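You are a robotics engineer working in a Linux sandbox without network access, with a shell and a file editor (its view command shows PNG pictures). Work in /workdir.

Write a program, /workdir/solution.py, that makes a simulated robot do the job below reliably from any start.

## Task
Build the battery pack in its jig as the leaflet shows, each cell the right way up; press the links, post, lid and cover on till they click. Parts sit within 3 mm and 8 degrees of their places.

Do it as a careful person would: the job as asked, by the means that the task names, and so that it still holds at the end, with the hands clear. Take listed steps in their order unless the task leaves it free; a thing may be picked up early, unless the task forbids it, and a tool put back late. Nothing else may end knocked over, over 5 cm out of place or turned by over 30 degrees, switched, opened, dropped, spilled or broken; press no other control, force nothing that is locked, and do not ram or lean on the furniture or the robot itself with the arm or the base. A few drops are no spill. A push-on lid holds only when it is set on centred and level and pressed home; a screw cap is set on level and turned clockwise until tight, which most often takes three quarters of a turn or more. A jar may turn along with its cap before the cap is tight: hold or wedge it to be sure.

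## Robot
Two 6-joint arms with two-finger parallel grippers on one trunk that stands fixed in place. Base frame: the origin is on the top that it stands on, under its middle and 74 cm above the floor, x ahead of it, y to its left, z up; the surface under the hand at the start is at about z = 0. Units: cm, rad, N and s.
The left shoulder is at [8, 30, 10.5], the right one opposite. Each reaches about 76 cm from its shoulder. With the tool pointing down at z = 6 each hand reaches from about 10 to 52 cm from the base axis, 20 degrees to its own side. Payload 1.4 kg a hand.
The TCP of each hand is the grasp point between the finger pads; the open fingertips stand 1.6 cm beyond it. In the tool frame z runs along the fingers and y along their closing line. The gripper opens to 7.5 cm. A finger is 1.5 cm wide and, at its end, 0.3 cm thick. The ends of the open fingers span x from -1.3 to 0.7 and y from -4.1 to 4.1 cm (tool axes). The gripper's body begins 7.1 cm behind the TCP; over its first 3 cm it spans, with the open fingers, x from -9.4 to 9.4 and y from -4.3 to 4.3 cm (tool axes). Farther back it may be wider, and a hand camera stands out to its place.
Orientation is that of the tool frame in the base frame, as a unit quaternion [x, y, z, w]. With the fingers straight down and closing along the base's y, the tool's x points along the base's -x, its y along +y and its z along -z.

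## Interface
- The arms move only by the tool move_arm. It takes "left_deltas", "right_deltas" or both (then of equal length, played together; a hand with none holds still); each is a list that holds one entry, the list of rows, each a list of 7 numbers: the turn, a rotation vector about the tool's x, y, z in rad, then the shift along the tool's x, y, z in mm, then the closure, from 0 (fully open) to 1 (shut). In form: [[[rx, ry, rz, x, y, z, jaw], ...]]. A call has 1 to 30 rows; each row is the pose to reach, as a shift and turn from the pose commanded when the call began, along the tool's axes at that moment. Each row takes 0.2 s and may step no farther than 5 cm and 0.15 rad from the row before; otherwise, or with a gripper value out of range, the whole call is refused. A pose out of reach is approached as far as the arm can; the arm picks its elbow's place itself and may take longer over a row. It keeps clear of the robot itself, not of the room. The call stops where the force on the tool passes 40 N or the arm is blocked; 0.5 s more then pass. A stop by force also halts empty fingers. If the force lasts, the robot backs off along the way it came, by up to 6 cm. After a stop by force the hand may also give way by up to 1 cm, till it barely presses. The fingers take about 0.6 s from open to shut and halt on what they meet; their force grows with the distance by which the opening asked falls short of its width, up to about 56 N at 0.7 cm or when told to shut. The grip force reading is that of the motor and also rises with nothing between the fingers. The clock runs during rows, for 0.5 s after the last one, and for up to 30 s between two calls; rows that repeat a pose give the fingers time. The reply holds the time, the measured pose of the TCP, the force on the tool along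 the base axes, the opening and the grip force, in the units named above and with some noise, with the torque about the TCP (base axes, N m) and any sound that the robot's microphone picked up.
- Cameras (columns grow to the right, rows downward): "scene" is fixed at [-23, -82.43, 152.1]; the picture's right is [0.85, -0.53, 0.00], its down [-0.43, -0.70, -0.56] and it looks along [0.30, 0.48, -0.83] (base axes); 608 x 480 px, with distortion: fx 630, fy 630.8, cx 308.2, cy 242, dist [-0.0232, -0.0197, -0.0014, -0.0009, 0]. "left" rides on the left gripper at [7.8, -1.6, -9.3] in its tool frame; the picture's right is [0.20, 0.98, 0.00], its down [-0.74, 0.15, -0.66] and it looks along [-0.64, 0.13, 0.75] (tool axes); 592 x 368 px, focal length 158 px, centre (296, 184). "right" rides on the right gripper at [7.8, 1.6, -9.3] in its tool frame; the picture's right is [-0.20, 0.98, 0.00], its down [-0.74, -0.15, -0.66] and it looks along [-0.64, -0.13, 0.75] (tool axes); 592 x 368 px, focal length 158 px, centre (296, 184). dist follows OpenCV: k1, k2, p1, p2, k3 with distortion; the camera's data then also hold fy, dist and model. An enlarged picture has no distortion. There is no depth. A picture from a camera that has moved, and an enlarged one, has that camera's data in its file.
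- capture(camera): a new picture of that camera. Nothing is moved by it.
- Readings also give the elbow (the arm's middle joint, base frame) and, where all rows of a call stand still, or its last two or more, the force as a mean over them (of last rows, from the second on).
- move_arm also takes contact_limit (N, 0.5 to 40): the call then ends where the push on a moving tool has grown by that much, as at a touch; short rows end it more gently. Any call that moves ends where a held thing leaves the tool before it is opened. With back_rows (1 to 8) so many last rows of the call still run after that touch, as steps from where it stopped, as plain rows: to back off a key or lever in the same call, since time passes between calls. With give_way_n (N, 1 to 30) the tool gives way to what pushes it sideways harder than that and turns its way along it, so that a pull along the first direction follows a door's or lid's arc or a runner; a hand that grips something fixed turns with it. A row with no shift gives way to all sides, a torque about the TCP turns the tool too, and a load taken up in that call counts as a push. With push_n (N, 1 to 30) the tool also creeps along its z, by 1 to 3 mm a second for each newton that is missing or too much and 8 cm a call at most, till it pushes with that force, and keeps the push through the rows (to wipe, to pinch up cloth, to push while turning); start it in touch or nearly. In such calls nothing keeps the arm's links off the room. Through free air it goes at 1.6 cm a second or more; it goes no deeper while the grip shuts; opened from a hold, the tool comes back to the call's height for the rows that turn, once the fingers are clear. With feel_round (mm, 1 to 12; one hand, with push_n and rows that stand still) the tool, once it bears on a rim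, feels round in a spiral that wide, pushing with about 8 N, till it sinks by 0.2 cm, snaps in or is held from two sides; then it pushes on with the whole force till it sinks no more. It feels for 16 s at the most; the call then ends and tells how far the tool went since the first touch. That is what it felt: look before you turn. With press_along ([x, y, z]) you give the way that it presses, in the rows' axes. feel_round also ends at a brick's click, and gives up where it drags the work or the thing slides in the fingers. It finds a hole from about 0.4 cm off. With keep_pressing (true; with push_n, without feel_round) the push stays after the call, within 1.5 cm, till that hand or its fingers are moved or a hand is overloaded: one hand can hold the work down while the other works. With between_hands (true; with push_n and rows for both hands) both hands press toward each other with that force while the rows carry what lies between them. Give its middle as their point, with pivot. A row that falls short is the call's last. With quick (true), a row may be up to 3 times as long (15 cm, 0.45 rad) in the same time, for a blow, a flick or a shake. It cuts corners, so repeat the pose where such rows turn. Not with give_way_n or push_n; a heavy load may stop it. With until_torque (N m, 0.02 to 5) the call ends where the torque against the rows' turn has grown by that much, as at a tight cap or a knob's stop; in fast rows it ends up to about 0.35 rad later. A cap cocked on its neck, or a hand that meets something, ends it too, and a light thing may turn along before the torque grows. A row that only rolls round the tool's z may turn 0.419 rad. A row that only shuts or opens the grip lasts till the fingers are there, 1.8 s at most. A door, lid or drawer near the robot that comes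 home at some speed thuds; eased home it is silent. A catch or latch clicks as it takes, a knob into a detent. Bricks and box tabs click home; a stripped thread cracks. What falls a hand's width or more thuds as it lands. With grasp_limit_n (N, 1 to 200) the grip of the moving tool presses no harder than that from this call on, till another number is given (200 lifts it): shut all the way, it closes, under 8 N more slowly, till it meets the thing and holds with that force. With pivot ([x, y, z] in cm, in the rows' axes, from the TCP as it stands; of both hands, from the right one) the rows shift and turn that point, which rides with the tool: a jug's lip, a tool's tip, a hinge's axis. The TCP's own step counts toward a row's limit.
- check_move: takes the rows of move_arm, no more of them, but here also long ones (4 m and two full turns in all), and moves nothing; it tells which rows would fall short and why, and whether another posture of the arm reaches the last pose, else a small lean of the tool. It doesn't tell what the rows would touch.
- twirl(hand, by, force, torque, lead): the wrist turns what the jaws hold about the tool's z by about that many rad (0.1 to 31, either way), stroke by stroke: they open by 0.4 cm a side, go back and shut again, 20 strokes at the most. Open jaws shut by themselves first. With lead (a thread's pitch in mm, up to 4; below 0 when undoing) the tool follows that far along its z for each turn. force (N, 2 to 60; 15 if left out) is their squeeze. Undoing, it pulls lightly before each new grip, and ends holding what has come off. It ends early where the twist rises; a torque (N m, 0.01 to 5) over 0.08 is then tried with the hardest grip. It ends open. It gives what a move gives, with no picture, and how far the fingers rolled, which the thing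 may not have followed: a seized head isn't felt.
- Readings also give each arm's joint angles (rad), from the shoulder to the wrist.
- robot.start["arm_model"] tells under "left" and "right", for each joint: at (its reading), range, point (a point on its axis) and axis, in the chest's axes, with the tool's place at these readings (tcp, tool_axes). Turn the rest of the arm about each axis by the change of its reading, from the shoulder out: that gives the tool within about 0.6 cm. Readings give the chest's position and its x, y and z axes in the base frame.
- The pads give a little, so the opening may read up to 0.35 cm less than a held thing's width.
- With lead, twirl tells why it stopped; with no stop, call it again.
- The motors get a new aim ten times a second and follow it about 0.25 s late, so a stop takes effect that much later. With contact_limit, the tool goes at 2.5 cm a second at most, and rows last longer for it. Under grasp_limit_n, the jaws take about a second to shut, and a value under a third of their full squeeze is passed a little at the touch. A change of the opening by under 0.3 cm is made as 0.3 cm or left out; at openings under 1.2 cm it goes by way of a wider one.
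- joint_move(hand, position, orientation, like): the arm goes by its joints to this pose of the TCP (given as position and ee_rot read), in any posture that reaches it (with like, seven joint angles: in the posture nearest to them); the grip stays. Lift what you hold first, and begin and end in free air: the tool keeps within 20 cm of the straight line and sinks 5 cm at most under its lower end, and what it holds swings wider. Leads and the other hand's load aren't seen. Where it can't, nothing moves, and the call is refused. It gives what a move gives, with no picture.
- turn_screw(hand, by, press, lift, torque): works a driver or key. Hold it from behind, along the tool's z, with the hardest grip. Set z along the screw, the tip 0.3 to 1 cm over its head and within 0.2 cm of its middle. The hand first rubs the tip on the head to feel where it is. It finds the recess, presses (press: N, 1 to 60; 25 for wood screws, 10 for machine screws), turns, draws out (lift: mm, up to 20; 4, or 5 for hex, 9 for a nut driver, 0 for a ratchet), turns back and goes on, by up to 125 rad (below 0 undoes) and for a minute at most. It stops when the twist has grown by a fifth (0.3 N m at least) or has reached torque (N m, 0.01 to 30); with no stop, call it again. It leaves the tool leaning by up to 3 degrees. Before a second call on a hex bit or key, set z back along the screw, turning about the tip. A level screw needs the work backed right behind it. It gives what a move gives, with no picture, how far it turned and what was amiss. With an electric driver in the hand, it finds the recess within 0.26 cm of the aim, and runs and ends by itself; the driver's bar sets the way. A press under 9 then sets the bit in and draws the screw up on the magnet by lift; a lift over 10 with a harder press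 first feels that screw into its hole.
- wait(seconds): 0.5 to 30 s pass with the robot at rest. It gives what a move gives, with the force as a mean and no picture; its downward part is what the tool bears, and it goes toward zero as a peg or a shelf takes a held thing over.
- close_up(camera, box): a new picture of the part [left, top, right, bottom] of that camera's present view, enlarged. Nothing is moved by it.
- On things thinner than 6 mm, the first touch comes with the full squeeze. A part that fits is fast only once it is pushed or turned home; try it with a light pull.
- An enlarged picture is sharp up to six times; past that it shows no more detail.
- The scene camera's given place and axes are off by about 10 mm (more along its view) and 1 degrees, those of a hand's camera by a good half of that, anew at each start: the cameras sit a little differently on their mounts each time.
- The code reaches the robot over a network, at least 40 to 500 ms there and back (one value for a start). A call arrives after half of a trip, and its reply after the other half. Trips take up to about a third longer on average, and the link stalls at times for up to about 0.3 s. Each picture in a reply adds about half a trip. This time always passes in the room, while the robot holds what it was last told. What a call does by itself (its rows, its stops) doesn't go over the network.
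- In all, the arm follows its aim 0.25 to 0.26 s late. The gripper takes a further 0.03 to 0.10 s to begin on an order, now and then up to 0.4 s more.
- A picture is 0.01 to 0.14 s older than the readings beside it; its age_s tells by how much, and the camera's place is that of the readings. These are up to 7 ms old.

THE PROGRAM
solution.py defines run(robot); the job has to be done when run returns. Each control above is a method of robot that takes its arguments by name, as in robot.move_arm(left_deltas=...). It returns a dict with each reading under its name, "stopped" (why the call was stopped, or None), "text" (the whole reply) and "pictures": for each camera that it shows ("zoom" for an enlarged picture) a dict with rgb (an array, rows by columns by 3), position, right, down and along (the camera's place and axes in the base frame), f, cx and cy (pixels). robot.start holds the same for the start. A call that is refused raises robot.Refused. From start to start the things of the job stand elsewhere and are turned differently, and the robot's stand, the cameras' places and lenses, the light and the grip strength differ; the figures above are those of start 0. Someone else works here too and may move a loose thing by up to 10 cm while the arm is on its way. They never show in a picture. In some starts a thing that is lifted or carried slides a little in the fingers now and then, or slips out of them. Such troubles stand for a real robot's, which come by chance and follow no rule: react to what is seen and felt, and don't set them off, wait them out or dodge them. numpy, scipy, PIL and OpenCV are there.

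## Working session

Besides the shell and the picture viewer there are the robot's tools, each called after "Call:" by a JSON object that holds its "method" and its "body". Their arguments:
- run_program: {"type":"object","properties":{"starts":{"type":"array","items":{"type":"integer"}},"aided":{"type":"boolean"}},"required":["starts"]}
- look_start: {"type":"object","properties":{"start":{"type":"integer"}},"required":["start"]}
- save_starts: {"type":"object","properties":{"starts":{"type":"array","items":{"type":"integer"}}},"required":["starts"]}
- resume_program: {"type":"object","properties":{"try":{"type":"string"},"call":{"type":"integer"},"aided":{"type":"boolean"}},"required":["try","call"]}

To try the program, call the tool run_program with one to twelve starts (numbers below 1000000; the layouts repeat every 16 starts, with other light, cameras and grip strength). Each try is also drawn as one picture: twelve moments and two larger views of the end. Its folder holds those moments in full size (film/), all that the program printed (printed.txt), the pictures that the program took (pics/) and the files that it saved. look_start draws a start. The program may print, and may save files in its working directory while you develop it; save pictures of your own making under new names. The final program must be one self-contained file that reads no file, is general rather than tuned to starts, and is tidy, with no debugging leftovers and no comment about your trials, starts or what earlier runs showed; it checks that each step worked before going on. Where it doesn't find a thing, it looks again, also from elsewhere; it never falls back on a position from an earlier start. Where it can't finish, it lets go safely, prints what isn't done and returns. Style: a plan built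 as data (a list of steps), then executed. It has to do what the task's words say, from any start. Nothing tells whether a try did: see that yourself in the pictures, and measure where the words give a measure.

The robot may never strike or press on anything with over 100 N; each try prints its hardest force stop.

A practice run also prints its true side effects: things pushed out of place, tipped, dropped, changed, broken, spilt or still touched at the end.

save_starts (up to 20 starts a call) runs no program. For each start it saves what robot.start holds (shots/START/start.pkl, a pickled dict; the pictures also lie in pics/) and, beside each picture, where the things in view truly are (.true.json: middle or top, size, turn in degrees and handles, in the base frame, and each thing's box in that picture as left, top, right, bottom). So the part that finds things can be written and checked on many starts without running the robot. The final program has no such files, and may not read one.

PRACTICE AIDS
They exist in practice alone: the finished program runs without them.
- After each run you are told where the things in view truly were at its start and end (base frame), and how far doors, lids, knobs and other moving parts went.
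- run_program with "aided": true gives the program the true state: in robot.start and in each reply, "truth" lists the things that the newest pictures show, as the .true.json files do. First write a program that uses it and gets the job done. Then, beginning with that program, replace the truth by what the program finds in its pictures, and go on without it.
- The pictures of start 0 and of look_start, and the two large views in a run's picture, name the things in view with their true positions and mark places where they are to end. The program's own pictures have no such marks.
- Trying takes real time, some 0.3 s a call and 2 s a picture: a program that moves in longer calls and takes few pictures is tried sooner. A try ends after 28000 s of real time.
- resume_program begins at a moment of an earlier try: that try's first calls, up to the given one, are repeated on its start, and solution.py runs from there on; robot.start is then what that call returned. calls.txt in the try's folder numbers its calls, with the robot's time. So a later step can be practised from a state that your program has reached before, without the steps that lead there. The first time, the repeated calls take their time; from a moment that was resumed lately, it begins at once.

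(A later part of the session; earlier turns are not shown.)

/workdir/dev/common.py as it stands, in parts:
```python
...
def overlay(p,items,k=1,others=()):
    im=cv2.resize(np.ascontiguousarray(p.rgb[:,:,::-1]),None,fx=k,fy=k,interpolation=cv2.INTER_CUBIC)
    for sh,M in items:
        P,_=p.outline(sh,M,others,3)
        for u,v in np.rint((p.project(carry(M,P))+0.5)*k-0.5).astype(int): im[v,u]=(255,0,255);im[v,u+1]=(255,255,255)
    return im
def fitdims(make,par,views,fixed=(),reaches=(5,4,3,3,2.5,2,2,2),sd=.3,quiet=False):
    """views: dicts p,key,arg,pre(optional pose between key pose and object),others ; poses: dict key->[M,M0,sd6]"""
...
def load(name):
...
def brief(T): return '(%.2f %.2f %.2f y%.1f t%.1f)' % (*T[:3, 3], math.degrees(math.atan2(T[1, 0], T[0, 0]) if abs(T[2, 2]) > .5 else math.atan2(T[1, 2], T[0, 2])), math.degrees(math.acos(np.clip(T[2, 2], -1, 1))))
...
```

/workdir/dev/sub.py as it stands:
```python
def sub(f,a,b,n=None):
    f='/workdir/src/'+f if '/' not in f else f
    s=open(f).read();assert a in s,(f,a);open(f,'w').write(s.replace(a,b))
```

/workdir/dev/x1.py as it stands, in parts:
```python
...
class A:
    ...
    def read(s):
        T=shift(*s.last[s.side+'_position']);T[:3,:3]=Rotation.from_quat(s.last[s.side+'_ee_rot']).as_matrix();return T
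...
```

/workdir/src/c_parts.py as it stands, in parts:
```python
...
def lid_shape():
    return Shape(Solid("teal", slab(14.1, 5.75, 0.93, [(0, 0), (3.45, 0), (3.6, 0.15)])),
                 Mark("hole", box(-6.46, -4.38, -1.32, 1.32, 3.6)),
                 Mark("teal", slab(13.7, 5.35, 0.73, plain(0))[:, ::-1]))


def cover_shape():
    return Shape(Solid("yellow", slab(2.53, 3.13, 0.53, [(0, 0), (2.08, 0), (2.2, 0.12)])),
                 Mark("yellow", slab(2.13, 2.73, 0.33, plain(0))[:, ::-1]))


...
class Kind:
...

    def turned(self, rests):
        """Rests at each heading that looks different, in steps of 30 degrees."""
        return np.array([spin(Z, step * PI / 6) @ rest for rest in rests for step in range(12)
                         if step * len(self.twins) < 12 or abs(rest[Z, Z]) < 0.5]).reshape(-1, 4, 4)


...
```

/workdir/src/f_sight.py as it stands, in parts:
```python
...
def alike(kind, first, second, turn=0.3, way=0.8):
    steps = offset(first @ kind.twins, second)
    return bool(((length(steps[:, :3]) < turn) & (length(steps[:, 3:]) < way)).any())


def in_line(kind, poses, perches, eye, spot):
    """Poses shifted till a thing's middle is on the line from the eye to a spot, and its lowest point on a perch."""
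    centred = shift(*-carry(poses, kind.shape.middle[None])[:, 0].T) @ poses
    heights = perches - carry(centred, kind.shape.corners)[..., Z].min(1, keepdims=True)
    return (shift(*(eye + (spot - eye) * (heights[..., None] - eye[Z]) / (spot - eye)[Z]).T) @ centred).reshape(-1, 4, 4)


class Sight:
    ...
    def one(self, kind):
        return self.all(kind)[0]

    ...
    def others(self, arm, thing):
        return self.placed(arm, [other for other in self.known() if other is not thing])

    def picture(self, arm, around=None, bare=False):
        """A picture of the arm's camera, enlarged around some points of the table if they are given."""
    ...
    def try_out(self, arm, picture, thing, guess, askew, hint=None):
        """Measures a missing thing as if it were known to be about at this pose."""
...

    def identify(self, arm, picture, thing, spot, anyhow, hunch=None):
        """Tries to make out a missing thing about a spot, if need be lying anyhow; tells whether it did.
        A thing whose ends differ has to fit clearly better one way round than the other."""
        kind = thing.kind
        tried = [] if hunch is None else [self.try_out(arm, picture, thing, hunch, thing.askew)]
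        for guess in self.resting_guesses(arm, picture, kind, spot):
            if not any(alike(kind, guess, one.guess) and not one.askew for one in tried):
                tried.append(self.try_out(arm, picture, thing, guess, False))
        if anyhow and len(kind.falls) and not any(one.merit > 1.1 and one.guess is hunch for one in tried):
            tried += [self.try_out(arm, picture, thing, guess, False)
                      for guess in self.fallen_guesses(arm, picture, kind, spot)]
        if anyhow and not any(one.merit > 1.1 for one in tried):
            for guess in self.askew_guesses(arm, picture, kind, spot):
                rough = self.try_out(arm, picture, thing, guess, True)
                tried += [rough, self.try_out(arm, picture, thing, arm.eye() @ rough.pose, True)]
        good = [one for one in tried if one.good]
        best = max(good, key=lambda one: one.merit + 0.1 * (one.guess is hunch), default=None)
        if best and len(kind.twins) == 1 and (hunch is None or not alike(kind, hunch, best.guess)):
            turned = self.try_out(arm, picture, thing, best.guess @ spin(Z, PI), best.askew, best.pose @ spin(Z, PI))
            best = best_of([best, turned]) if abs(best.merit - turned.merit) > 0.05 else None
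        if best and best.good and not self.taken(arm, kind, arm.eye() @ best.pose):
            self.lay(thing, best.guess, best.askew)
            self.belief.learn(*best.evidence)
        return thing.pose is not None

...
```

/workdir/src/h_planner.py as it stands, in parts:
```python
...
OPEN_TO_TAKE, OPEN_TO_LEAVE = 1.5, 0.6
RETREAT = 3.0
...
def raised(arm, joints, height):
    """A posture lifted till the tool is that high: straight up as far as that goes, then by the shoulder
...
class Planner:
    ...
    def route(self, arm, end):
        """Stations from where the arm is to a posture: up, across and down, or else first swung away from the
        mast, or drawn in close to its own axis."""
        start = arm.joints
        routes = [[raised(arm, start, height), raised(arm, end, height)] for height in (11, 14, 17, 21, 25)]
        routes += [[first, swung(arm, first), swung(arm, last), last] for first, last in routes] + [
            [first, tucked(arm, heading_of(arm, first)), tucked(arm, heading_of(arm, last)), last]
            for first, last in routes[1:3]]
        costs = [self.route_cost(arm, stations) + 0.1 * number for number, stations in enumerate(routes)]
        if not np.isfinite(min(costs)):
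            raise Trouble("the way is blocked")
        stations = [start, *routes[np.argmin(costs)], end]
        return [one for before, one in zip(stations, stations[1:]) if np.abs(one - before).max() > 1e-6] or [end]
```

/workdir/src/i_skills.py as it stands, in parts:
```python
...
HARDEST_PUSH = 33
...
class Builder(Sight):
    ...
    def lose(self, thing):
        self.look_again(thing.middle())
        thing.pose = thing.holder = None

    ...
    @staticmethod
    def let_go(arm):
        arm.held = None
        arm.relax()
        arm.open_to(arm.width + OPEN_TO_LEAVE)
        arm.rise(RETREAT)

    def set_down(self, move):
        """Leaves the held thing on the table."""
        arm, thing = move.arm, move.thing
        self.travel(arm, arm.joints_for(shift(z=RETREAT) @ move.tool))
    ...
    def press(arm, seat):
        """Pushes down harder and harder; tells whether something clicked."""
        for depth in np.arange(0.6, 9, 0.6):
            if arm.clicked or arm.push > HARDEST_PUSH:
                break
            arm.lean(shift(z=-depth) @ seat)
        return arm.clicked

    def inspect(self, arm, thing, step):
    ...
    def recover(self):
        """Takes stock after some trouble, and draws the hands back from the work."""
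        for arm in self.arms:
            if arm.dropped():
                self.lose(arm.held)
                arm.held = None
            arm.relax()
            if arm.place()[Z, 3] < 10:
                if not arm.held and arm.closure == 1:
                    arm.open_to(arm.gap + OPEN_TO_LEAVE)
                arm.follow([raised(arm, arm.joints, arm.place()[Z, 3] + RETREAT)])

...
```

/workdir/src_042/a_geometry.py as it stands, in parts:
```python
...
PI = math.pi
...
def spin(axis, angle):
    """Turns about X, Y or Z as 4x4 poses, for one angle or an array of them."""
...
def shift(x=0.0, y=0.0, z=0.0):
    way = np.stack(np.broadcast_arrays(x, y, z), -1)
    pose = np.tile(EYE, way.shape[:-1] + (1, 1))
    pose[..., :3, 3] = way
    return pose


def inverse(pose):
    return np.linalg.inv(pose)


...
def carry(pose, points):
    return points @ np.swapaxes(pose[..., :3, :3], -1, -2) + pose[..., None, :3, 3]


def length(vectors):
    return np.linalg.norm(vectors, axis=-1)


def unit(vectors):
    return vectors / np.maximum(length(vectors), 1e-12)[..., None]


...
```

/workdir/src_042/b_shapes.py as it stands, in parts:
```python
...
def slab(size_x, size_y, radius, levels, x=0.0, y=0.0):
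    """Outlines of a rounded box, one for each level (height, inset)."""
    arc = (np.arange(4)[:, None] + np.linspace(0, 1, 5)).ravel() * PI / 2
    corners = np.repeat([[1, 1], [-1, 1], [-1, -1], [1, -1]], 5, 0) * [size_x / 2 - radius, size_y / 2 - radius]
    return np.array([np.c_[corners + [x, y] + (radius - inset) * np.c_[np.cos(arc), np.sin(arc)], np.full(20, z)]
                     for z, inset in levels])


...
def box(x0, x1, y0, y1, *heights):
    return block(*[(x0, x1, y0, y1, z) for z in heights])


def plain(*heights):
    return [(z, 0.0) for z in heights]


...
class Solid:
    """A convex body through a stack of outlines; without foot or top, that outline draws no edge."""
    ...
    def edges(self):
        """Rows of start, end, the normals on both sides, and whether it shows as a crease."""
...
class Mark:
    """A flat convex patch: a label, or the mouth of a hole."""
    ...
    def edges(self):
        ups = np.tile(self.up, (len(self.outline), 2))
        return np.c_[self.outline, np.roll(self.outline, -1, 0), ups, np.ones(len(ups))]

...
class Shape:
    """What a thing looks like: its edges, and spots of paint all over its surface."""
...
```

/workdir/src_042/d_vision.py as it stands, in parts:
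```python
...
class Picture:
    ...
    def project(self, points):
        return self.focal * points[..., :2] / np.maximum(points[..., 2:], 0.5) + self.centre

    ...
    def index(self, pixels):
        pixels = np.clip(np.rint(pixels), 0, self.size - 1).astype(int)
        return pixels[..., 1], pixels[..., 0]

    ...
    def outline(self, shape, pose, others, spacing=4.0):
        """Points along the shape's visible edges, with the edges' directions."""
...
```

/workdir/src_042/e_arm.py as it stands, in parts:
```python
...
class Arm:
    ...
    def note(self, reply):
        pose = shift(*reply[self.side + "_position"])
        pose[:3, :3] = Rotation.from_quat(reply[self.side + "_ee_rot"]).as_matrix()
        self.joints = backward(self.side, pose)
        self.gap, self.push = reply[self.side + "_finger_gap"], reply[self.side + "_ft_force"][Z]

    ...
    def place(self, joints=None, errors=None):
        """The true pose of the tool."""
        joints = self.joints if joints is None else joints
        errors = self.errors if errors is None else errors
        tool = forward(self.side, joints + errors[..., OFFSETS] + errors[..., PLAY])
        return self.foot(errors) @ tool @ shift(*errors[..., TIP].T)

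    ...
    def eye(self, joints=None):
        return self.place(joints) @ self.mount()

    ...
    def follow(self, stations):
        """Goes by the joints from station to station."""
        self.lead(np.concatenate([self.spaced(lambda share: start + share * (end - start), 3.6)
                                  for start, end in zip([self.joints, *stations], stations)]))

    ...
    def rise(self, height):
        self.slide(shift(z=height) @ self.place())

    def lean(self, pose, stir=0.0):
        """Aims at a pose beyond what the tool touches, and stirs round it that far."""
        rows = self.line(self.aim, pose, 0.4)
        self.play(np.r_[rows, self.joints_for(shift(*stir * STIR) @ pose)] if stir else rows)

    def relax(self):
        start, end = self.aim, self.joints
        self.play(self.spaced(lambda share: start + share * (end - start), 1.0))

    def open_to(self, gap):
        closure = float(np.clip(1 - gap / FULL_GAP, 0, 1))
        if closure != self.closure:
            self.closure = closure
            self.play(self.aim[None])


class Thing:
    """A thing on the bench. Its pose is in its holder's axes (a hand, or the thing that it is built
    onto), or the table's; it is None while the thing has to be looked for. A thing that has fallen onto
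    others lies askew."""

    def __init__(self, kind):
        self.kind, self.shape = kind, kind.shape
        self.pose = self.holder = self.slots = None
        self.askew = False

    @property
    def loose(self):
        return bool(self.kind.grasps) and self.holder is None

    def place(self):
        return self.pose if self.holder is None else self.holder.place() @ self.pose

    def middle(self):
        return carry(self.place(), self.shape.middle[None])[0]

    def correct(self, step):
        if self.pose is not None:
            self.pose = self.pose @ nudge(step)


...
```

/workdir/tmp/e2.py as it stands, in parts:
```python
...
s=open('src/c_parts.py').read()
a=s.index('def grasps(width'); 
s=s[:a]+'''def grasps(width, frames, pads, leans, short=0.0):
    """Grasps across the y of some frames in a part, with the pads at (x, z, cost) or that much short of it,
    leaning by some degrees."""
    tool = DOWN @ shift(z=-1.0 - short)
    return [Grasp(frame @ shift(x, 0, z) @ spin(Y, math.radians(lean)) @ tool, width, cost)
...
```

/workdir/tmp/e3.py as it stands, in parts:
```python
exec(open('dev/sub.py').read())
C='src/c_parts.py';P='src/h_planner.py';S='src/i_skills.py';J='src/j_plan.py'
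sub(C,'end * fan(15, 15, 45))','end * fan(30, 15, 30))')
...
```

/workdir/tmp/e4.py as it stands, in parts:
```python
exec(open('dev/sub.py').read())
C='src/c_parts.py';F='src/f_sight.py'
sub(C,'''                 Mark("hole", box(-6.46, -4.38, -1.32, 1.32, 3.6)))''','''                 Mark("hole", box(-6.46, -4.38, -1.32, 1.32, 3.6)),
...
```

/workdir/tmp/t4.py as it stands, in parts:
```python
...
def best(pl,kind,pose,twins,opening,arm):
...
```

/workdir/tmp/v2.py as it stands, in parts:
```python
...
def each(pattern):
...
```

```bash
cd /workdir && ls -d runs/*1653*; for r in runs/*1653*; do [ -f $r/out.txt ] && awk '/NEXT_MOVE .* cover .*final True/{f=1} f&&n<40{print substr($0,1,170);n++}' $r/out.txt | grep -v "  M "; done; awk '/NEXT_MOVE .* lid .*final True/{f=1} f&&n<26{print substr($0,1,150);n++}' runs/044_start1654/out.txt | grep -v "  M "; awk '/NEXT_MOVE .* cover .*final True/{f=1} f&&n<26{print substr($0,1,150);n++}' runs/044_start1654/out.txt | grep -v "  M "
```

```text
runs/042_start1653
runs/043_start1653
NEXT_MOVE right lid (52.02 -25.56 3.15 y-136.6 t0.5) w5.8 tool [26.74  2.55  5.76] tilt 10 (26.70 2.76 2.83 y-77.4 t0.2) drop 0.00 final True cpu 0.0/
  P r t933.3 n29 [26.65  2.51 13.32] off [-0.87 -0.39 -1.24] w F [1. 0. 1.] g5.70 
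  P r t935.3 n1 [26.83  2.51 12.83] off [ 0.78 -0.45 -1.47] w F [-1. -0.  1.] g5.70 
  P r t936.1 n1 [26.71  2.5  12.84] off [-0.42 -0.62 -1.43] w F [3. 5. 0.] g5.70 
  P r t937.5 n4 [26.76  2.52 12.29] off [ 0.06 -0.37  2.55] w F [2. 2. 1.] g5.70 
  P r t939.0 n4 [26.64  2.52 11.58] off [-1.07 -0.44  0.91] w F [2. 1. 0.] g5.70 
  P r t940.4 n4 [26.8   2.56 10.83] off [ 0.55 -0.    0.48] w F [-1.  0. -0.] g5.70 
  P r t941.8 n4 [26.63  2.62 10.08] off [-1.23  0.59  0.53] w F [-0. -1.  0.] g5.70 
  P r t943.3 n4 [26.8   2.48  9.29] off [ 0.51 -0.76  0.03] w F [-2. -0. -1.] g5.70 
  P r t944.7 n4 [26.68  2.66  8.44] off [-0.65  1.05 -0.46] w F [1. 2. 1.] g5.70 
  P r t946.1 n4 [26.85  2.54  7.83] off [ 0.99 -0.19  1.93] w F [-0.  0.  0.] g5.70 
  P r t947.6 n4 [26.67  2.62  7.15] off [-0.8   0.6   1.18] w F [ 1. -0.  1.] g5.70 
  P r t949.0 n4 [26.81  2.55  6.56] off [ 0.6  -0.05  2.1 ] w F [0. 0. 0.] g5.70 
  P r t950.0 n2 [26.66  2.61  6.06] off [-0.87  0.48  1.14] w F [ 0. -0.  0.] g5.70 
EASE lid 0.26 in
  P r t950.9 n1 [26.78  2.57  5.85] off [0.31 0.15 6.5 ] c F [1. 1. 5.] g5.70 
  P r t951.9 n2 [26.77  2.58  5.82] off [ 0.21  0.24 12.2 ] c F [1. 1. 5.] g5.70 
  P r t953.1 n2 [26.82  2.57  5.74] off [ 0.71  0.06 17.46] c F [1. 3. 9.] g5.70 
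  P r t954.2 n2 [26.68  2.59  5.66] off [-0.68  0.34 22.7 ] c F [ 2.  3. 12.] g5.70  heard: snap
  P r t955.6 n4 [26.73  2.53  5.75] off [ 0.52 -0.65  0.88] c F [ 0.  1. -1.] g5.70 
  P r t956.6 n1 [26.74  2.53  5.75] off [ 0.61 -0.65  0.88] c F [1. 1. 0.] g6.38 
  P r t958.3 n5 [26.84  2.55  9.16] off [1.02 0.21 4.04] w F [-3. -2. -2.] g6.38 
  P r t959.1 n1 [26.75  2.34 11.8 ] off [-0.91 -2.08  0.39] w F [-1.  0. -2.] g6.38 
NEXT_MOVE right cover (36.52 -10.78 3.01 y19.1 t1.2) w2.5 tool [25.22  8.01  9.77] tilt 19 (25.48 8.07 7.68 y-77.4 t0.2) drop 0.00 final True cpu 0.0/
  P r t980.6 n31 [25.1   8.04 12.36] off [ 0.07  0.33 -5.88] c F [3. 5. 2.] g2.43 
  P r t982.4 n1 [25.2   8.08 12.14] off [-0.25  0.71  0.14] w F [-2. -1. -1.] g2.43 
  P r t983.8 n4 [25.37  8.05 11.54] off [1.47 0.47 2.  ] w F [2. 4. 1.] g2.43 
  P r t985.2 n4 [25.23  8.06 10.99] off [0.02 0.5  2.54] w F [2. 3. 0.] g2.43 
  P r t986.3 n2 [25.37  7.99 10.4 ] off [ 1.45 -0.16  2.1 ] w F [-0.  3.  1.] g2.43 
  P r t987.1 n1 [25.19  8.08 10.18] off [-0.38  0.78  0.31] w F [-0.  0.  0.] g2.43 
EASE cover 0.38 in
  P r t988.9 n6 [25.37  8.03  9.84] off [1.43 0.27 6.41] c F [1. 2. 4.] g2.43 
  P r t990.0 n2 [25.37  8.03  9.8 ] off [ 1.42  0.25 12.06] c F [1. 2. 6.] g2.43 
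  P r t991.0 n2 [25.37  8.03  9.76] off [ 1.43  0.24 17.59] c F [0. 2. 9.] g2.43 
  P r t992.0 n2 [25.32  8.06  9.72] off [ 0.91  0.49 23.21] c F [ 1.  2. 11.] g2.43 
  P r t993.1 n2 [25.33  8.04  9.65] off [ 1.02  0.28 28.56] c F [ 0.  0. 12.] g2.43 
  P r t994.1 n2 [25.39  7.94  9.53] off [ 1.66 -0.69 33.32] c F [-1. -2. 14.] g2.43  heard: snap
  P r t995.9 n6 [25.41  7.89  9.7 ] off [ 0.22 -0.47  1.71] c F [-3. -4. -2.] g2.43 
  P r t997.3 n1 [25.44  8.01  9.74] off [0.45 0.75 2.07] c F [-1. -0. -1.] g3.15 
  P r t998.9 n5 [25.6   8.18 12.83] off [1.6  1.67 0.91] w F [-2. -4. -2.] g3.15 
  P r t999.8 n1 [25.45  8.16 15.69] off [-1.52 -0.17 -0.78] w F [-2. -4. -2.] g3.15 
INSPECT contact cover cpu 0.7/190
ACCOMPLISH contact cover ============================== cpu 4.3/191
RECOVER 1
  P l t1001.7 n1 [20.34 42.5  17.35] off [-1.16 -0.77 -0.21] c F [-1. -1. -2.] g2.24 
```

```bash
cd /workdir && cat tmp/u1.py; cat > tmp/ed.py <<'EOF'
exec(open('dev/sub.py').read())
sub('src/e_arm.py','''self.gap, self.push = reply[self.side + "_finger_gap"], reply[self.side + "_ft_force"][Z]''','''self.gap, self.force = reply[self.side + "_finger_gap"], np.array(reply[self.side + "_ft_force"])''')
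sub('src/i_skills.py','''        """Pushes down harder and harder; tells whether something clicked."""
        for depth in np.arange(0.6, 9, 0.6):
            if arm.clicked or arm.push > HARDEST_PUSH:
                break
            arm.lean(shift(z=-depth) @ seat)
        return arm.clicked
''','''        """Pushes down harder and harder, yielding to a strong push from the side; tells whether something clicked."""
        aside = np.zeros(2)
        with contextlib.suppress(Trouble):
            for depth in np.arange(0.6, 10, 0.6):
                if arm.clicked or length(arm.force) > HARDEST_PUSH:
                    break
                aside += 0.05 * unit(arm.force[:2]) * max(length(arm.force[:2]) - 6, 0)
                arm.lean(shift(*aside, -depth) @ seat)
        return arm.clicked
''')
sub('src/i_skills.py','''    def let_go(arm):
        arm.held = None
        arm.relax()
        arm.open_to(arm.width + OPEN_TO_LEAVE)
        arm.rise(RETREAT)
''','''    def let_go(arm):
        """Opens the fingers and lifts them clear of the thing."""
        top, arm.held = carry(arm.held.place(), arm.held.shape.corners)[:, Z].max(), None
        arm.relax()
        arm.open_to(arm.width + OPEN_TO_LEAVE)
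        arm.rise(RETREAT)
        if arm.place()[Z, 3] < top + 1:
            arm.follow([raised(arm, arm.joints, top + 2.5)])
''')
sub('src/f_sight.py','''    return (shift(*(eye + (spot - eye) * (heights[..., None] - eye[Z]) / (spot - eye)[Z]).T) @ centred).reshape(-1, 4, 4)
''','''    middles = eye + (spot - eye) * (heights[..., None] - eye[Z]) / (spot - eye)[Z]
    return (shift(*middles.T) @ centred).reshape(-1, 4, 4)
''')
EOF
python3 tmp/ed.py; grep -n "\.push" src/*.py dev/hooks.py
cat > tmp/v3.py <<'EOF'
__name__='x'; exec(open('tmp/v2.py').read())
for pat,name,par,make in (
  ('runs/047_*/shots_cover_[123]*','cover',dict(x=2.13,y=2.73,r=.33,X=2.53,Y=3.13,R=.53,h=2.2),lambda p,a:Shape(Solid("yellow", slab(p['X'],p['Y'],p['R'], [(0, 0), (p['h']-.12, 0), (p['h'], 0.12)])),Mark("yellow", slab(p['x'],p['y'],p['r'], plain(0))[:, ::-1]))),
  ('runs/047_*/shots_lid_1*','lid',dict(x=13.7,y=5.35,r=.73),lambda p,a:Shape(Solid("teal", slab(14.1, 5.75, 0.93, [(0, 0), (3.45, 0), (3.6, 0.15)])),Mark("hole", box(-6.46, -4.38, -1.32, 1.32, 3.6)),Mark("teal", slab(p['x'],p['y'],p['r'], plain(0))[:, ::-1])))):
    views=[];poses={}
    for f,n,w,t,arm,p,tr in each(pat):
        pose=t.pose;t.pose=None;s=w.try_out(arm,p,t,pose,False)
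        if inverse(s.pose)[2,3]<-2 and s.edges>.6: k=len(views);poses[k]=[s.pose,s.pose,[.05]*3+[.1]*3];views.append(dict(p=p,key=k,others=w.others(arm,t)))
    par=fitdims(make,par,(views,poses));print(name,len(views))
    sh=make(par,None);ims=[overlay(v['p'],[(sh,poses[v['key']][0])]) for v in views[:6]]
    while len(ims)%3: ims.append(ims[0]*0)
    cv2.imwrite('tmp/%s.png'%name,np.vstack([np.hstack([cv2.resize(x,(592,368)) for x in ims[i:i+3]]) for i in range(0,len(ims),3)]))
cv2.imwrite('tmp/a.png',np.vstack([cv2.imread('tmp/cover.png'),cv2.imread('tmp/lid.png')]))
EOF
python3 tmp/v3.py
```

```text
exec(open('/workdir/dev/common.py').read())
w=load('runs/044_start1645/state_10.pkl')
print([ (a.side,a.axis()) for a in w.arms])
H=w.ground.heights.reshape(EXTENT)
for x in range(24,-8,-2): print('%3d'%x,' '.join('%2d'%H[x+15,y+100] for y in range(50,-52,-2)))
for daring in (0,5):
    w.daring=daring; p=w.planner()
    holds=[(a,g) for a in w.arms for g in CELL.grasps]
    print('daring',daring, 'y from 50 to -4')
    for x in range(20,-4,-2):
        row=''
        for y in range(50,-6,-2):
            poses=shift(x,y)@spin(Z,np.arange(4)*PI/4)@CELL.rests[2]
            c,_=p.hold_costs(holds,CELL.twins,poses)
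            row+=' %d'%np.isfinite(c.min(1)).sum()
        print('%3d'%x,row,flush=True)
q [0.5  0.65 0.82 0.86] x=2.075(23), y=2.647(27), r=0.299(55), X=2.537(15), Y=3.133(15), R=0.563(28), h=2.195(11)
cover 6
q [0.98 0.98 0.98 0.98] x=14.023(49), y=5.713(71), r=0.811(108)
lid 1
```

View /workdir/tmp/a.png

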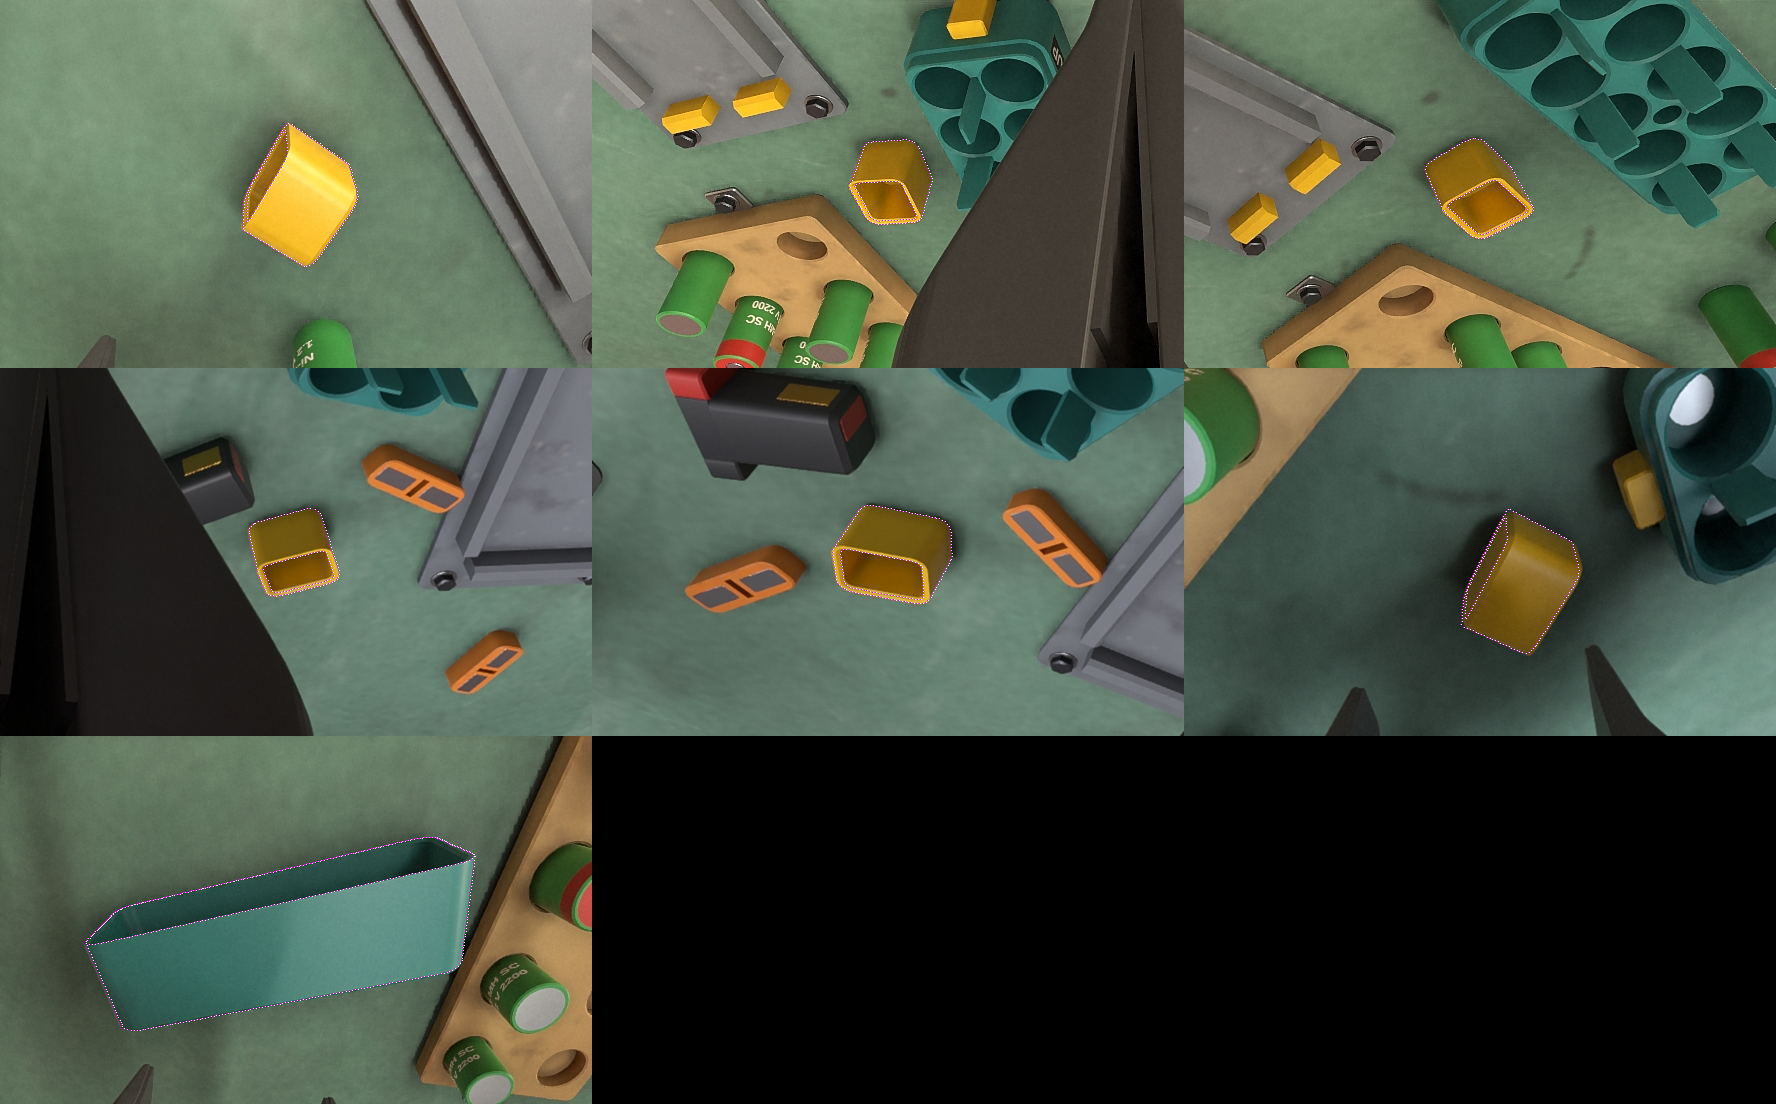

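```bash
cd /workdir && cat > tmp/ed.py <<'EOF'
exec(open('dev/sub.py').read())
sub('src/b_shapes.py' if 'slab(13.7' in open('src/b_shapes.py').read() else 'src/c_parts.py','slab(13.7, 5.35, 0.73, plain(0))','slab(14.0, 5.68, 0.87, plain(0))')
sub('src/b_shapes.py' if 'slab(2.13' in open('src/b_shapes.py').read() else 'src/c_parts.py','slab(2.13, 2.73, 0.33, plain(0))','slab(2.1, 2.7, 0.3, plain(0))')
sub('src/e_arm.py','''A thing that has fallen onto
    others lies askew."""''','''A thing that has fallen has
    tumbled; if it fell onto others, it lies askew."""''')
sub('src/e_arm.py','''        self.askew = False

''','''        self.askew = self.tumbled = False

''')
sub('src/f_sight.py','''    def identify(self, arm, picture, thing, spot, anyhow, hunch=None):
        """Tries to make out a missing thing about a spot, if need be lying anyhow; tells whether it did.
        A thing whose ends differ has to fit clearly better one way round than the other."""
''','''    def half_turned(self, arm, picture, thing, sighting, axis):
        """The same sighting with the thing turned by half about one of its axes."""
        turn = shift(z=thing.shape.middle[Z]) @ spin(axis, PI) @ shift(z=-thing.shape.middle[Z])
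        return self.try_out(arm, picture, thing, sighting.guess @ turn, sighting.askew, sighting.pose @ turn)

    def right_way_up(self, arm, picture, thing, sighting):
        """Of a box's half turns, which share their outline, the one that fits best and explains most edges."""
        tried = [sighting] + [self.half_turned(arm, picture, thing, sighting, axis) for axis in (X, Y, Z)]
        return max(tried, key=lambda one: one.merit + 0.35 * np.log1p(len(picture.outline(thing.shape, one.pose, [])[0])))

    def identify(self, arm, picture, thing, spot, anyhow, hunch=None):
        """Tries to make out a missing thing about a spot, if need be lying anyhow; tells whether it did.
        A thing whose ends differ has to fit clearly better one way round than the other."""
''')
sub('src/f_sight.py','''        if best and len(kind.twins) == 1 and (hunch is None or not alike(kind, hunch, best.guess)):
            turned = self.try_out(arm, picture, thing, best.guess @ spin(Z, PI), best.askew, best.pose @ spin(Z, PI))
            best''','''        if best and (kind.fallen(best.guess) or (thing.tumbled and len(kind.falls))):
            best, hunch, thing.tumbled = self.right_way_up(arm, picture, thing, best), None, True
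        familiar = best and hunch is not None and alike(kind, hunch, best.guess)
        if best and len(kind.twins) == 1 and not (familiar or kind.fallen(best.guess)):
            turned = self.half_turned(arm, picture, thing, best, Z)
            best''')
sub('src/c_parts.py','''    def turned(self, rests):''','''    def fallen(self, pose):
        return len(self.falls) > 0 and pose[Z, Z] < 0.5

    def turned(self, rests):''')
sub('src/i_skills.py','''                self.lose(arm.held)
                arm.held = None
''','''                self.lose(arm.held)
                arm.held.tumbled, arm.held = True, None
''')
sub('src/h_planner.py','(11, 14, 17, 21, 25)','(11, 14, 17, 21, 25, 30)')
EOF
python3 tmp/ed.py; awk 'length>120{print FILENAME": "FNR}' src/*.py
cat > tmp/v4.py <<'EOF'
__name__='x'; exec(open('tmp/v2.py').read())
for f,n,w,t,arm,p,tr in each(sys.argv[1]):
    pose=t.pose; mid=t.middle(); out=[]
    for hunch in (pose,None):
        w=load(f.replace('shots_','film_')); i=pickle.load(open(f,'rb'))[0]; t=w.things[i]; a=w.arms[arm.side=='right']; a.joints=arm.joints; a.gap=arm.gap; a.errors=arm.errors.copy()
        t.pose=None; t.tumbled=True; t0=time.time()
        ok=w.identify(a,p,t,mid,True,hunch)
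        out.append('--' if not ok else 'same' if alike(t.kind,pose,t.pose,.2,.5) else 'DIFF'+brief(t.pose)+' askew'*t.askew)
    if out!=['same']*2: print(f[9:].replace('shots_','')[:-4],n,brief(pose),out,'%.1fs'%(time.time()-t0),flush=True)
EOF
python3 tmp/v4.py 'runs/047_*/shots_[cb]*' > tmp/o1.txt & python3 tmp/v4.py 'runs/047_*/shots_l*' > tmp/o2.txt; wait; cat tmp/o1.txt tmp/o2.txt
```

```text
src/f_sight.py: 281
start0/cover_2_1 0 (20.45 13.32 2.20 y-1.3 t179.9) ['DIFF(20.52 13.44 0.00 y-1.5 t0.0)', 'DIFF(20.50 13.42 0.00 y-1.5 t0.0)'] 2.3s
start0/cover_3_3 0 (36.46 -0.37 1.26 y-90.4 t90.0) ['DIFF(36.45 -2.47 1.27 y89.7 t90.1)', 'DIFF(36.46 -2.46 1.27 y89.8 t90.1)'] 1.4s
start0/cover_3_3 1 (36.46 -0.37 1.26 y-90.4 t90.0) ['DIFF(36.52 -2.64 1.27 y89.5 t89.9)', 'DIFF(36.52 -2.63 1.27 y89.5 t89.9)'] 2.2s
start0/cover_4_0 3 (20.46 14.49 0.03 y-90.1 t0.1) ['DIFF(20.39 14.49 2.23 y89.7 t179.9)', 'DIFF(20.40 14.49 2.20 y89.7 t179.9)'] 1.9s
start5/base_1_2 0 (18.72 36.88 2.80 y-0.0 t90.0) ['--', '--'] 1.2s
start5/base_1_2 1 (18.72 36.88 2.80 y-0.0 t90.0) ['DIFF(16.06 34.24 2.81 y22.3 t90.1)', 'DIFF(16.07 34.24 2.81 y22.3 t90.1)'] 3.7s
start5/cover_1_2 1 (20.42 13.77 1.57 y-90.6 t89.8) ['same', '--'] 2.7s
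start5/cover_1_2 2 (20.42 13.77 1.57 y-90.6 t89.8) ['same', 'DIFF(20.57 13.52 0.00 y-179.5 t0.0)'] 1.9s
start5/cover_2_1 0 (19.40 -15.26 2.20 y120.1 t179.9) ['DIFF(19.47 -15.40 0.00 y-59.9 t0.0)', 'DIFF(19.47 -15.40 0.00 y-59.5 t0.0)'] 1.6s
start5/cover_2_1 1 (19.40 -15.26 2.20 y120.1 t179.9) ['DIFF(19.42 -15.37 0.00 y-60.0 t0.0)', 'DIFF(19.41 -15.37 0.00 y-60.2 t0.0)'] 2.0s
start5/cover_3_3 0 (20.52 13.39 1.26 y-150.0 t90.0) ['DIFF(18.60 12.27 1.27 y29.7 t89.9)', 'DIFF(18.60 12.26 1.27 y29.8 t89.9)'] 1.8s
start5/cover_3_3 1 (20.52 13.39 1.26 y-150.0 t90.0) ['DIFF(18.66 12.31 1.27 y29.7 t90.0)', 'DIFF(18.67 12.31 1.27 y29.7 t90.0)'] 1.3s
start5/cover_3_3 2 (20.52 13.39 1.26 y-150.0 t90.0) ['DIFF(18.78 12.40 1.26 y30.3 t90.0)', 'DIFF(18.78 12.41 1.26 y30.6 t90.0)'] 1.2s
start0/lid_0_0 0 (35.13 -38.41 -0.01 y100.8 t0.1) ['DIFF(35.04 -38.38 3.58 y100.8 t179.6)', 'DIFF(35.03 -38.38 3.58 y100.8 t179.7)'] 4.6s
start0/lid_0_0 1 (35.13 -38.41 -0.01 y100.8 t0.1) ['DIFF(35.08 -38.44 3.58 y100.9 t179.7)', 'DIFF(35.08 -38.44 3.59 y100.9 t179.8)'] 2.8s
start0/lid_0_0 2 (35.13 -38.41 -0.01 y100.8 t0.1) ['DIFF(35.20 -38.50 3.60 y100.7 t180.0)', 'DIFF(35.19 -38.50 3.61 y100.7 t179.9)'] 4.8s
start0/lid_0_0 3 (35.13 -38.41 -0.01 y100.8 t0.1) ['DIFF(35.04 -38.35 3.58 y100.8 t179.6)', 'DIFF(35.03 -38.35 3.58 y100.8 t179.7)'] 3.0s
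start0/lid_0_0 4 (35.13 -38.41 -0.01 y100.8 t0.1) ['DIFF(35.03 -38.41 3.58 y100.8 t179.7)', 'DIFF(35.02 -38.41 3.59 y100.9 t179.8)'] 3.1s
start0/lid_1_2 0 (41.51 30.94 2.86 y120.2 t90.1) ['DIFF(39.67 34.07 2.87 y-59.7 t90.0)', 'DIFF(39.67 34.07 2.88 y-59.7 t90.0)'] 3.2s
start0/lid_1_2 1 (41.51 30.94 2.86 y120.2 t90.1) ['DIFF(39.74 33.94 2.86 y-59.9 t90.5)', 'DIFF(39.74 33.94 2.87 y-59.9 t90.5)'] 2.7s
start0/lid_1_2 2 (41.51 30.94 2.86 y120.2 t90.1) ['same', 'DIFF(41.52 30.94 2.87 y120.3 t89.9)'] 2.7s
start0/lid_1_2 3 (41.51 30.94 2.86 y120.2 t90.1) ['DIFF(39.66 34.00 2.87 y-60.0 t89.8)', 'DIFF(39.65 34.00 2.89 y-60.0 t89.9)'] 4.1s
start0/lid_1_2 4 (41.51 30.94 2.86 y120.2 t90.1) ['DIFF(39.73 33.93 2.87 y-59.6 t90.3)', 'DIFF(39.72 33.93 2.88 y-59.6 t90.4)'] 2.8s
start10/lid_0_0 0 (44.15 -32.06 -0.01 y121.1 t0.1) ['DIFF(44.09 -32.09 3.58 y-59.0 t179.8)', 'DIFF(44.07 -32.09 3.59 y121.0 t179.8)'] 2.4s
start10/lid_0_0 1 (44.15 -32.06 -0.01 y121.1 t0.1) ['DIFF(44.18 -32.04 3.59 y-59.1 t179.9)', 'DIFF(44.17 -32.04 3.60 y120.9 t179.9)'] 4.6s
start10/lid_0_0 2 (44.15 -32.06 -0.01 y121.1 t0.1) ['DIFF(44.04 -32.06 3.58 y121.2 t179.6)', 'DIFF(44.02 -32.06 3.59 y121.3 t179.7)'] 2.0s
start10/lid_0_0 3 (44.15 -32.06 -0.01 y121.1 t0.1) ['DIFF(43.99 -32.05 3.58 y121.1 t179.7)', 'DIFF(43.98 -32.06 3.59 y121.2 t179.7)'] 2.8s
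start10/link_1_2 3 (14.43 -12.61 0.80 y-89.6 t90.2) ['DIFF(14.43 -13.57 0.79 y90.3 t89.6)', 'DIFF(14.43 -13.57 0.80 y90.3 t89.9)'] 1.2s
start10/link_1_2 4 (14.43 -12.61 0.80 y-89.6 t90.2) ['DIFF(14.44 -13.36 0.74 y90.5 t69.0) askew', 'DIFF(14.43 -13.33 0.65 y90.1 t68.8) askew'] 1.8s
start10/link_3_0 0 (17.50 -7.50 -0.00 y-90.0 t0.0) ['--', '--'] 1.0s
start10/link_3_0 1 (17.50 -7.50 -0.00 y-90.0 t0.0) ['--', '--'] 0.5s
start10/link_3_0 2 (17.50 -7.50 -0.00 y-90.0 t0.0) ['DIFF(12.76 -8.24 0.80 y104.6 t89.9)', '--'] 0.5s
start10/link_3_0 3 (17.50 -7.50 -0.00 y-90.0 t0.0) ['DIFF(12.90 -8.27 0.80 y104.1 t90.1)', 'DIFF(12.71 -8.55 1.42 y105.7 t91.1) askew'] 2.1s
start10/link_3_0 4 (17.50 -7.50 -0.00 y-90.0 t0.0) ['DIFF(12.82 -8.38 0.80 y104.3 t90.1)', 'DIFF(12.74 -10.31 4.16 y101.2 t78.7) askew'] 1.6s
start5/lid_0_0 0 (27.17 -50.82 -0.02 y-162.3 t0.1) ['DIFF(27.14 -50.75 3.57 y17.6 t179.5)', 'DIFF(27.14 -50.75 3.58 y-162.5 t179.5)'] 3.4s
start5/lid_0_0 1 (27.17 -50.82 -0.02 y-162.3 t0.1) ['DIFF(27.13 -50.85 3.57 y-162.2 t179.9)', 'DIFF(27.13 -50.83 3.58 y-162.1 t180.0)'] 2.8s
start5/lid_0_0 2 (27.17 -50.82 -0.02 y-162.3 t0.1) ['DIFF(27.07 -50.84 3.58 y-162.2 t179.9)', 'DIFF(27.05 -50.84 3.60 y-162.2 t179.9)'] 8.0s
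start5/lid_0_0 3 (27.17 -50.82 -0.02 y-162.3 t0.1) ['DIFF(27.12 -50.72 3.57 y-162.2 t179.5)', 'DIFF(27.12 -50.72 3.58 y-162.2 t179.6)'] 3.4s
start5/lid_0_0 4 (27.17 -50.82 -0.02 y-162.3 t0.1) ['DIFF(27.12 -50.75 3.57 y-162.4 t179.5)', 'DIFF(27.11 -50.75 3.59 y-162.4 t179.5)'] 3.1s
start5/link_1_2 0 (21.64 13.99 0.80 y-119.9 t90.2) ['DIFF(21.15 13.18 0.80 y59.9 t89.7)', 'DIFF(21.15 13.19 0.80 y59.9 t89.9)'] 0.8s
start5/link_2_1 0 (37.74 1.45 0.95 y30.5 t179.9) ['DIFF(37.69 1.50 0.01 y30.7 t0.1)', 'DIFF(37.69 1.50 0.01 y30.7 t0.1)'] 0.7s
start5/link_2_1 1 (37.74 1.45 0.95 y30.5 t179.9) ['DIFF(37.73 1.47 0.00 y-149.6 t0.1)', 'DIFF(37.73 1.47 0.00 y-149.6 t0.1)'] 0.8s
start5/link_2_1 2 (37.74 1.45 0.95 y30.5 t179.9) ['DIFF(37.73 1.53 -0.00 y30.7 t0.0)', 'DIFF(37.74 1.50 -0.00 y30.6 t0.0)'] 1.0s
start5/link_2_1 3 (37.74 1.45 0.95 y30.5 t179.9) ['DIFF(37.76 1.48 0.00 y-149.4 t0.0)', 'DIFF(37.74 1.50 -0.00 y30.7 t0.0)'] 1.3s
```

```bash
cd /workdir && cat > tmp/v5.py <<'EOF'
__name__='x'; exec(open('tmp/v2.py').read())
ring=lambda i: (lambda r:(r[:,None]+np.linspace(0,1,3,endpoint=False)[:,None]*(np.roll(r,-1,0)-r)[:,None]).reshape(-1,3))(slab(2.53,3.13,.53,[(0,i)])[0])
for f,n,w,t,arm,p,tr in each('runs/047_*/shots_cover*'):
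    pose=t.pose; t.pose=None; s=w.try_out(arm,p,t,pose,False); o=w.half_turned(arm,p,t,s,X); out=[]
    for x in (s,o):
        e=inverse(x.pose)[:3,3]; facing=-e[2]/length(e)
        a,b=(p.tint[...,2][p.index(p.project(carry(x.pose,ring(i))))] for i in (.12,.36))
        out.append('m%.2f face%5.2f c%5.2f a%.2f'%(x.merit,facing,np.mean(a-b),np.median(abs(a-b))) if facing>0 else 'm%.2f                      '%x.merit)
    print('%-22s'%f[9:].replace('shots_','')[:-4],n,' | '.join(out))
EOF
python3 tmp/v5.py
```

```text
start0/cover_0_0       0 m1.48                       | m1.19 face 0.88 c-0.09 a0.08Traceback (most recent call last):
  File "/workdir/tmp/v5.py", line 3, in <module>
    for f,n,w,t,arm,p,tr in each('runs/047_*/shots_cover*'):
                            ~~~~^^^^^^^^^^^^^^^^^^^^^^^^^^^
  File "<string>", line 8, in each
  File "/workdir/src/c_parts.py", line 92, in finger_solids
    solids += [Solid("black", side, foot=False, top=top) for side in (outlines, outlines[:, ::-1] * [1, -1, 1])]
               ~~~~~^^^^^^^^^^^^^^^^^^^^^^^^^^^^^^^^^^^^
  File "<string>", line 8, in __init__
  File "/workdir/src/b_shapes.py", line 49, in __post_init__
    self.up = facing(here[0])
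              ~~~~~~^^^^^^^^^
TypeError: 'numpy.float64' object is not callable
```

```bash
cd /workdir && sed -i 's/facing/fc/g' tmp/v5.py && python3 tmp/v5.py
```

```text
start0/cover_0_0       0 m1.48                       | m1.19 face 0.88 c-0.09 a0.08
start0/cover_0_0       1 m1.46                       | m1.20 face 0.92 c-0.00 a0.07
start0/cover_0_0       2 m1.48                       | m1.22 face 0.86 c-0.10 a0.16
start0/cover_0_0       3 m1.48                       | m1.16 face 0.67 c 0.03 a0.08
start0/cover_0_0       4 m1.46                       | m1.13 face 0.71 c 0.03 a0.06
start0/cover_1_2       0 m1.48                       | m1.13 face 0.15 c-0.01 a0.13
start0/cover_1_2       1 m1.12 face 0.16 c 0.31 a0.12 | m1.14                      
start0/cover_1_2       2 m1.46                       | m1.16 face 0.65 c 0.31 a0.20
start0/cover_1_2       3 m1.46                       | m1.16 face 0.75 c 0.34 a0.24
start0/cover_2_1       0 m1.01 face 0.56 c 0.73 a0.81 | m1.22                      
start0/cover_2_1       1 m1.03 face 0.60 c 0.66 a0.69 | m1.19                      
start0/cover_3_3       0 m1.39                       | m1.28 face 0.24 c 0.25 a0.10
start0/cover_3_3       1 m0.99 face 0.39 c 0.27 a0.23 | m1.46                      
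start0/cover_3_3       2 m1.40                       | m1.09 face 0.39 c 0.35 a0.29
start0/cover_3_3       3 m1.34                       | m1.07 face 0.55 c 0.43 a0.26
start0/cover_4_0       0 m1.23                       | m1.03 face 0.91 c 0.70 a0.76
start0/cover_4_0       1 m1.10                       | m0.84 face 0.89 c 0.99 a1.06
start0/cover_4_0       2 m1.23                       | m1.01 face 0.93 c 0.70 a0.76
start0/cover_4_0       3 m1.41                       | m1.22 face 0.92 c 0.79 a0.78
start0/cover_4_0       4 m1.24                       | m1.01 face 0.94 c 0.87 a0.94
start10/cover_0_0      0 m1.49                       | m1.08 face 0.91 c-0.06 a0.09
start10/cover_0_0      1 m1.48                       | m1.18 face 0.92 c-0.02 a0.07
start10/cover_0_0      2 m1.48                       | m1.12 face 0.92 c-0.12 a0.06
start10/cover_0_0      3 m1.48                       | m1.11 face 0.65 c-0.03 a0.05
start10/cover_0_0      4 m1.49                       | m1.08 face 0.67 c-0.02 a0.06
start5/cover_0_0       0 m1.48                       | m1.18 face 0.91 c-0.13 a0.08
start5/cover_0_0       1 m1.46                       | m1.07 face 0.91 c-0.09 a0.09
start5/cover_0_0       2 m1.48                       | m1.16 face 0.92 c-0.23 a0.29
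start5/cover_0_0       3 m1.46                       | m1.16 face 0.96 c-0.33 a0.37
start5/cover_0_0       4 m1.49                       | m1.02 face 0.99 c-0.26 a0.28
start5/cover_1_2       0 m1.47                       | m1.14 face 0.13 c-0.08 a0.13
start5/cover_1_2       1 m1.48                       | m1.09 face 0.68 c 0.18 a0.10
start5/cover_1_2       2 m1.45                       | m1.12 face 0.74 c 0.30 a0.15
start5/cover_2_1       0 m1.02 face 0.57 c 0.79 a1.00 | m1.21                      
start5/cover_2_1       1 m0.99 face 0.60 c 0.85 a1.05 | m1.17                      
start5/cover_3_3       0 m1.04 face 0.17 c-0.02 a0.11 | m1.38                      
start5/cover_3_3       1 m1.36                       | m1.41 face 0.13 c 0.02 a0.11
start5/cover_3_3       2 m1.40                       | m1.29 face 0.67 c 0.57 a0.36
start5/cover_3_3       3 m1.40                       | m1.17 face 0.48 c 0.57 a0.48
start5/cover_4_0       0 m1.32                       | m1.11 face 0.57 c 0.58 a0.60
start5/cover_4_0       1 m1.24                       | m1.05 face 0.59 c 0.71 a0.64
```

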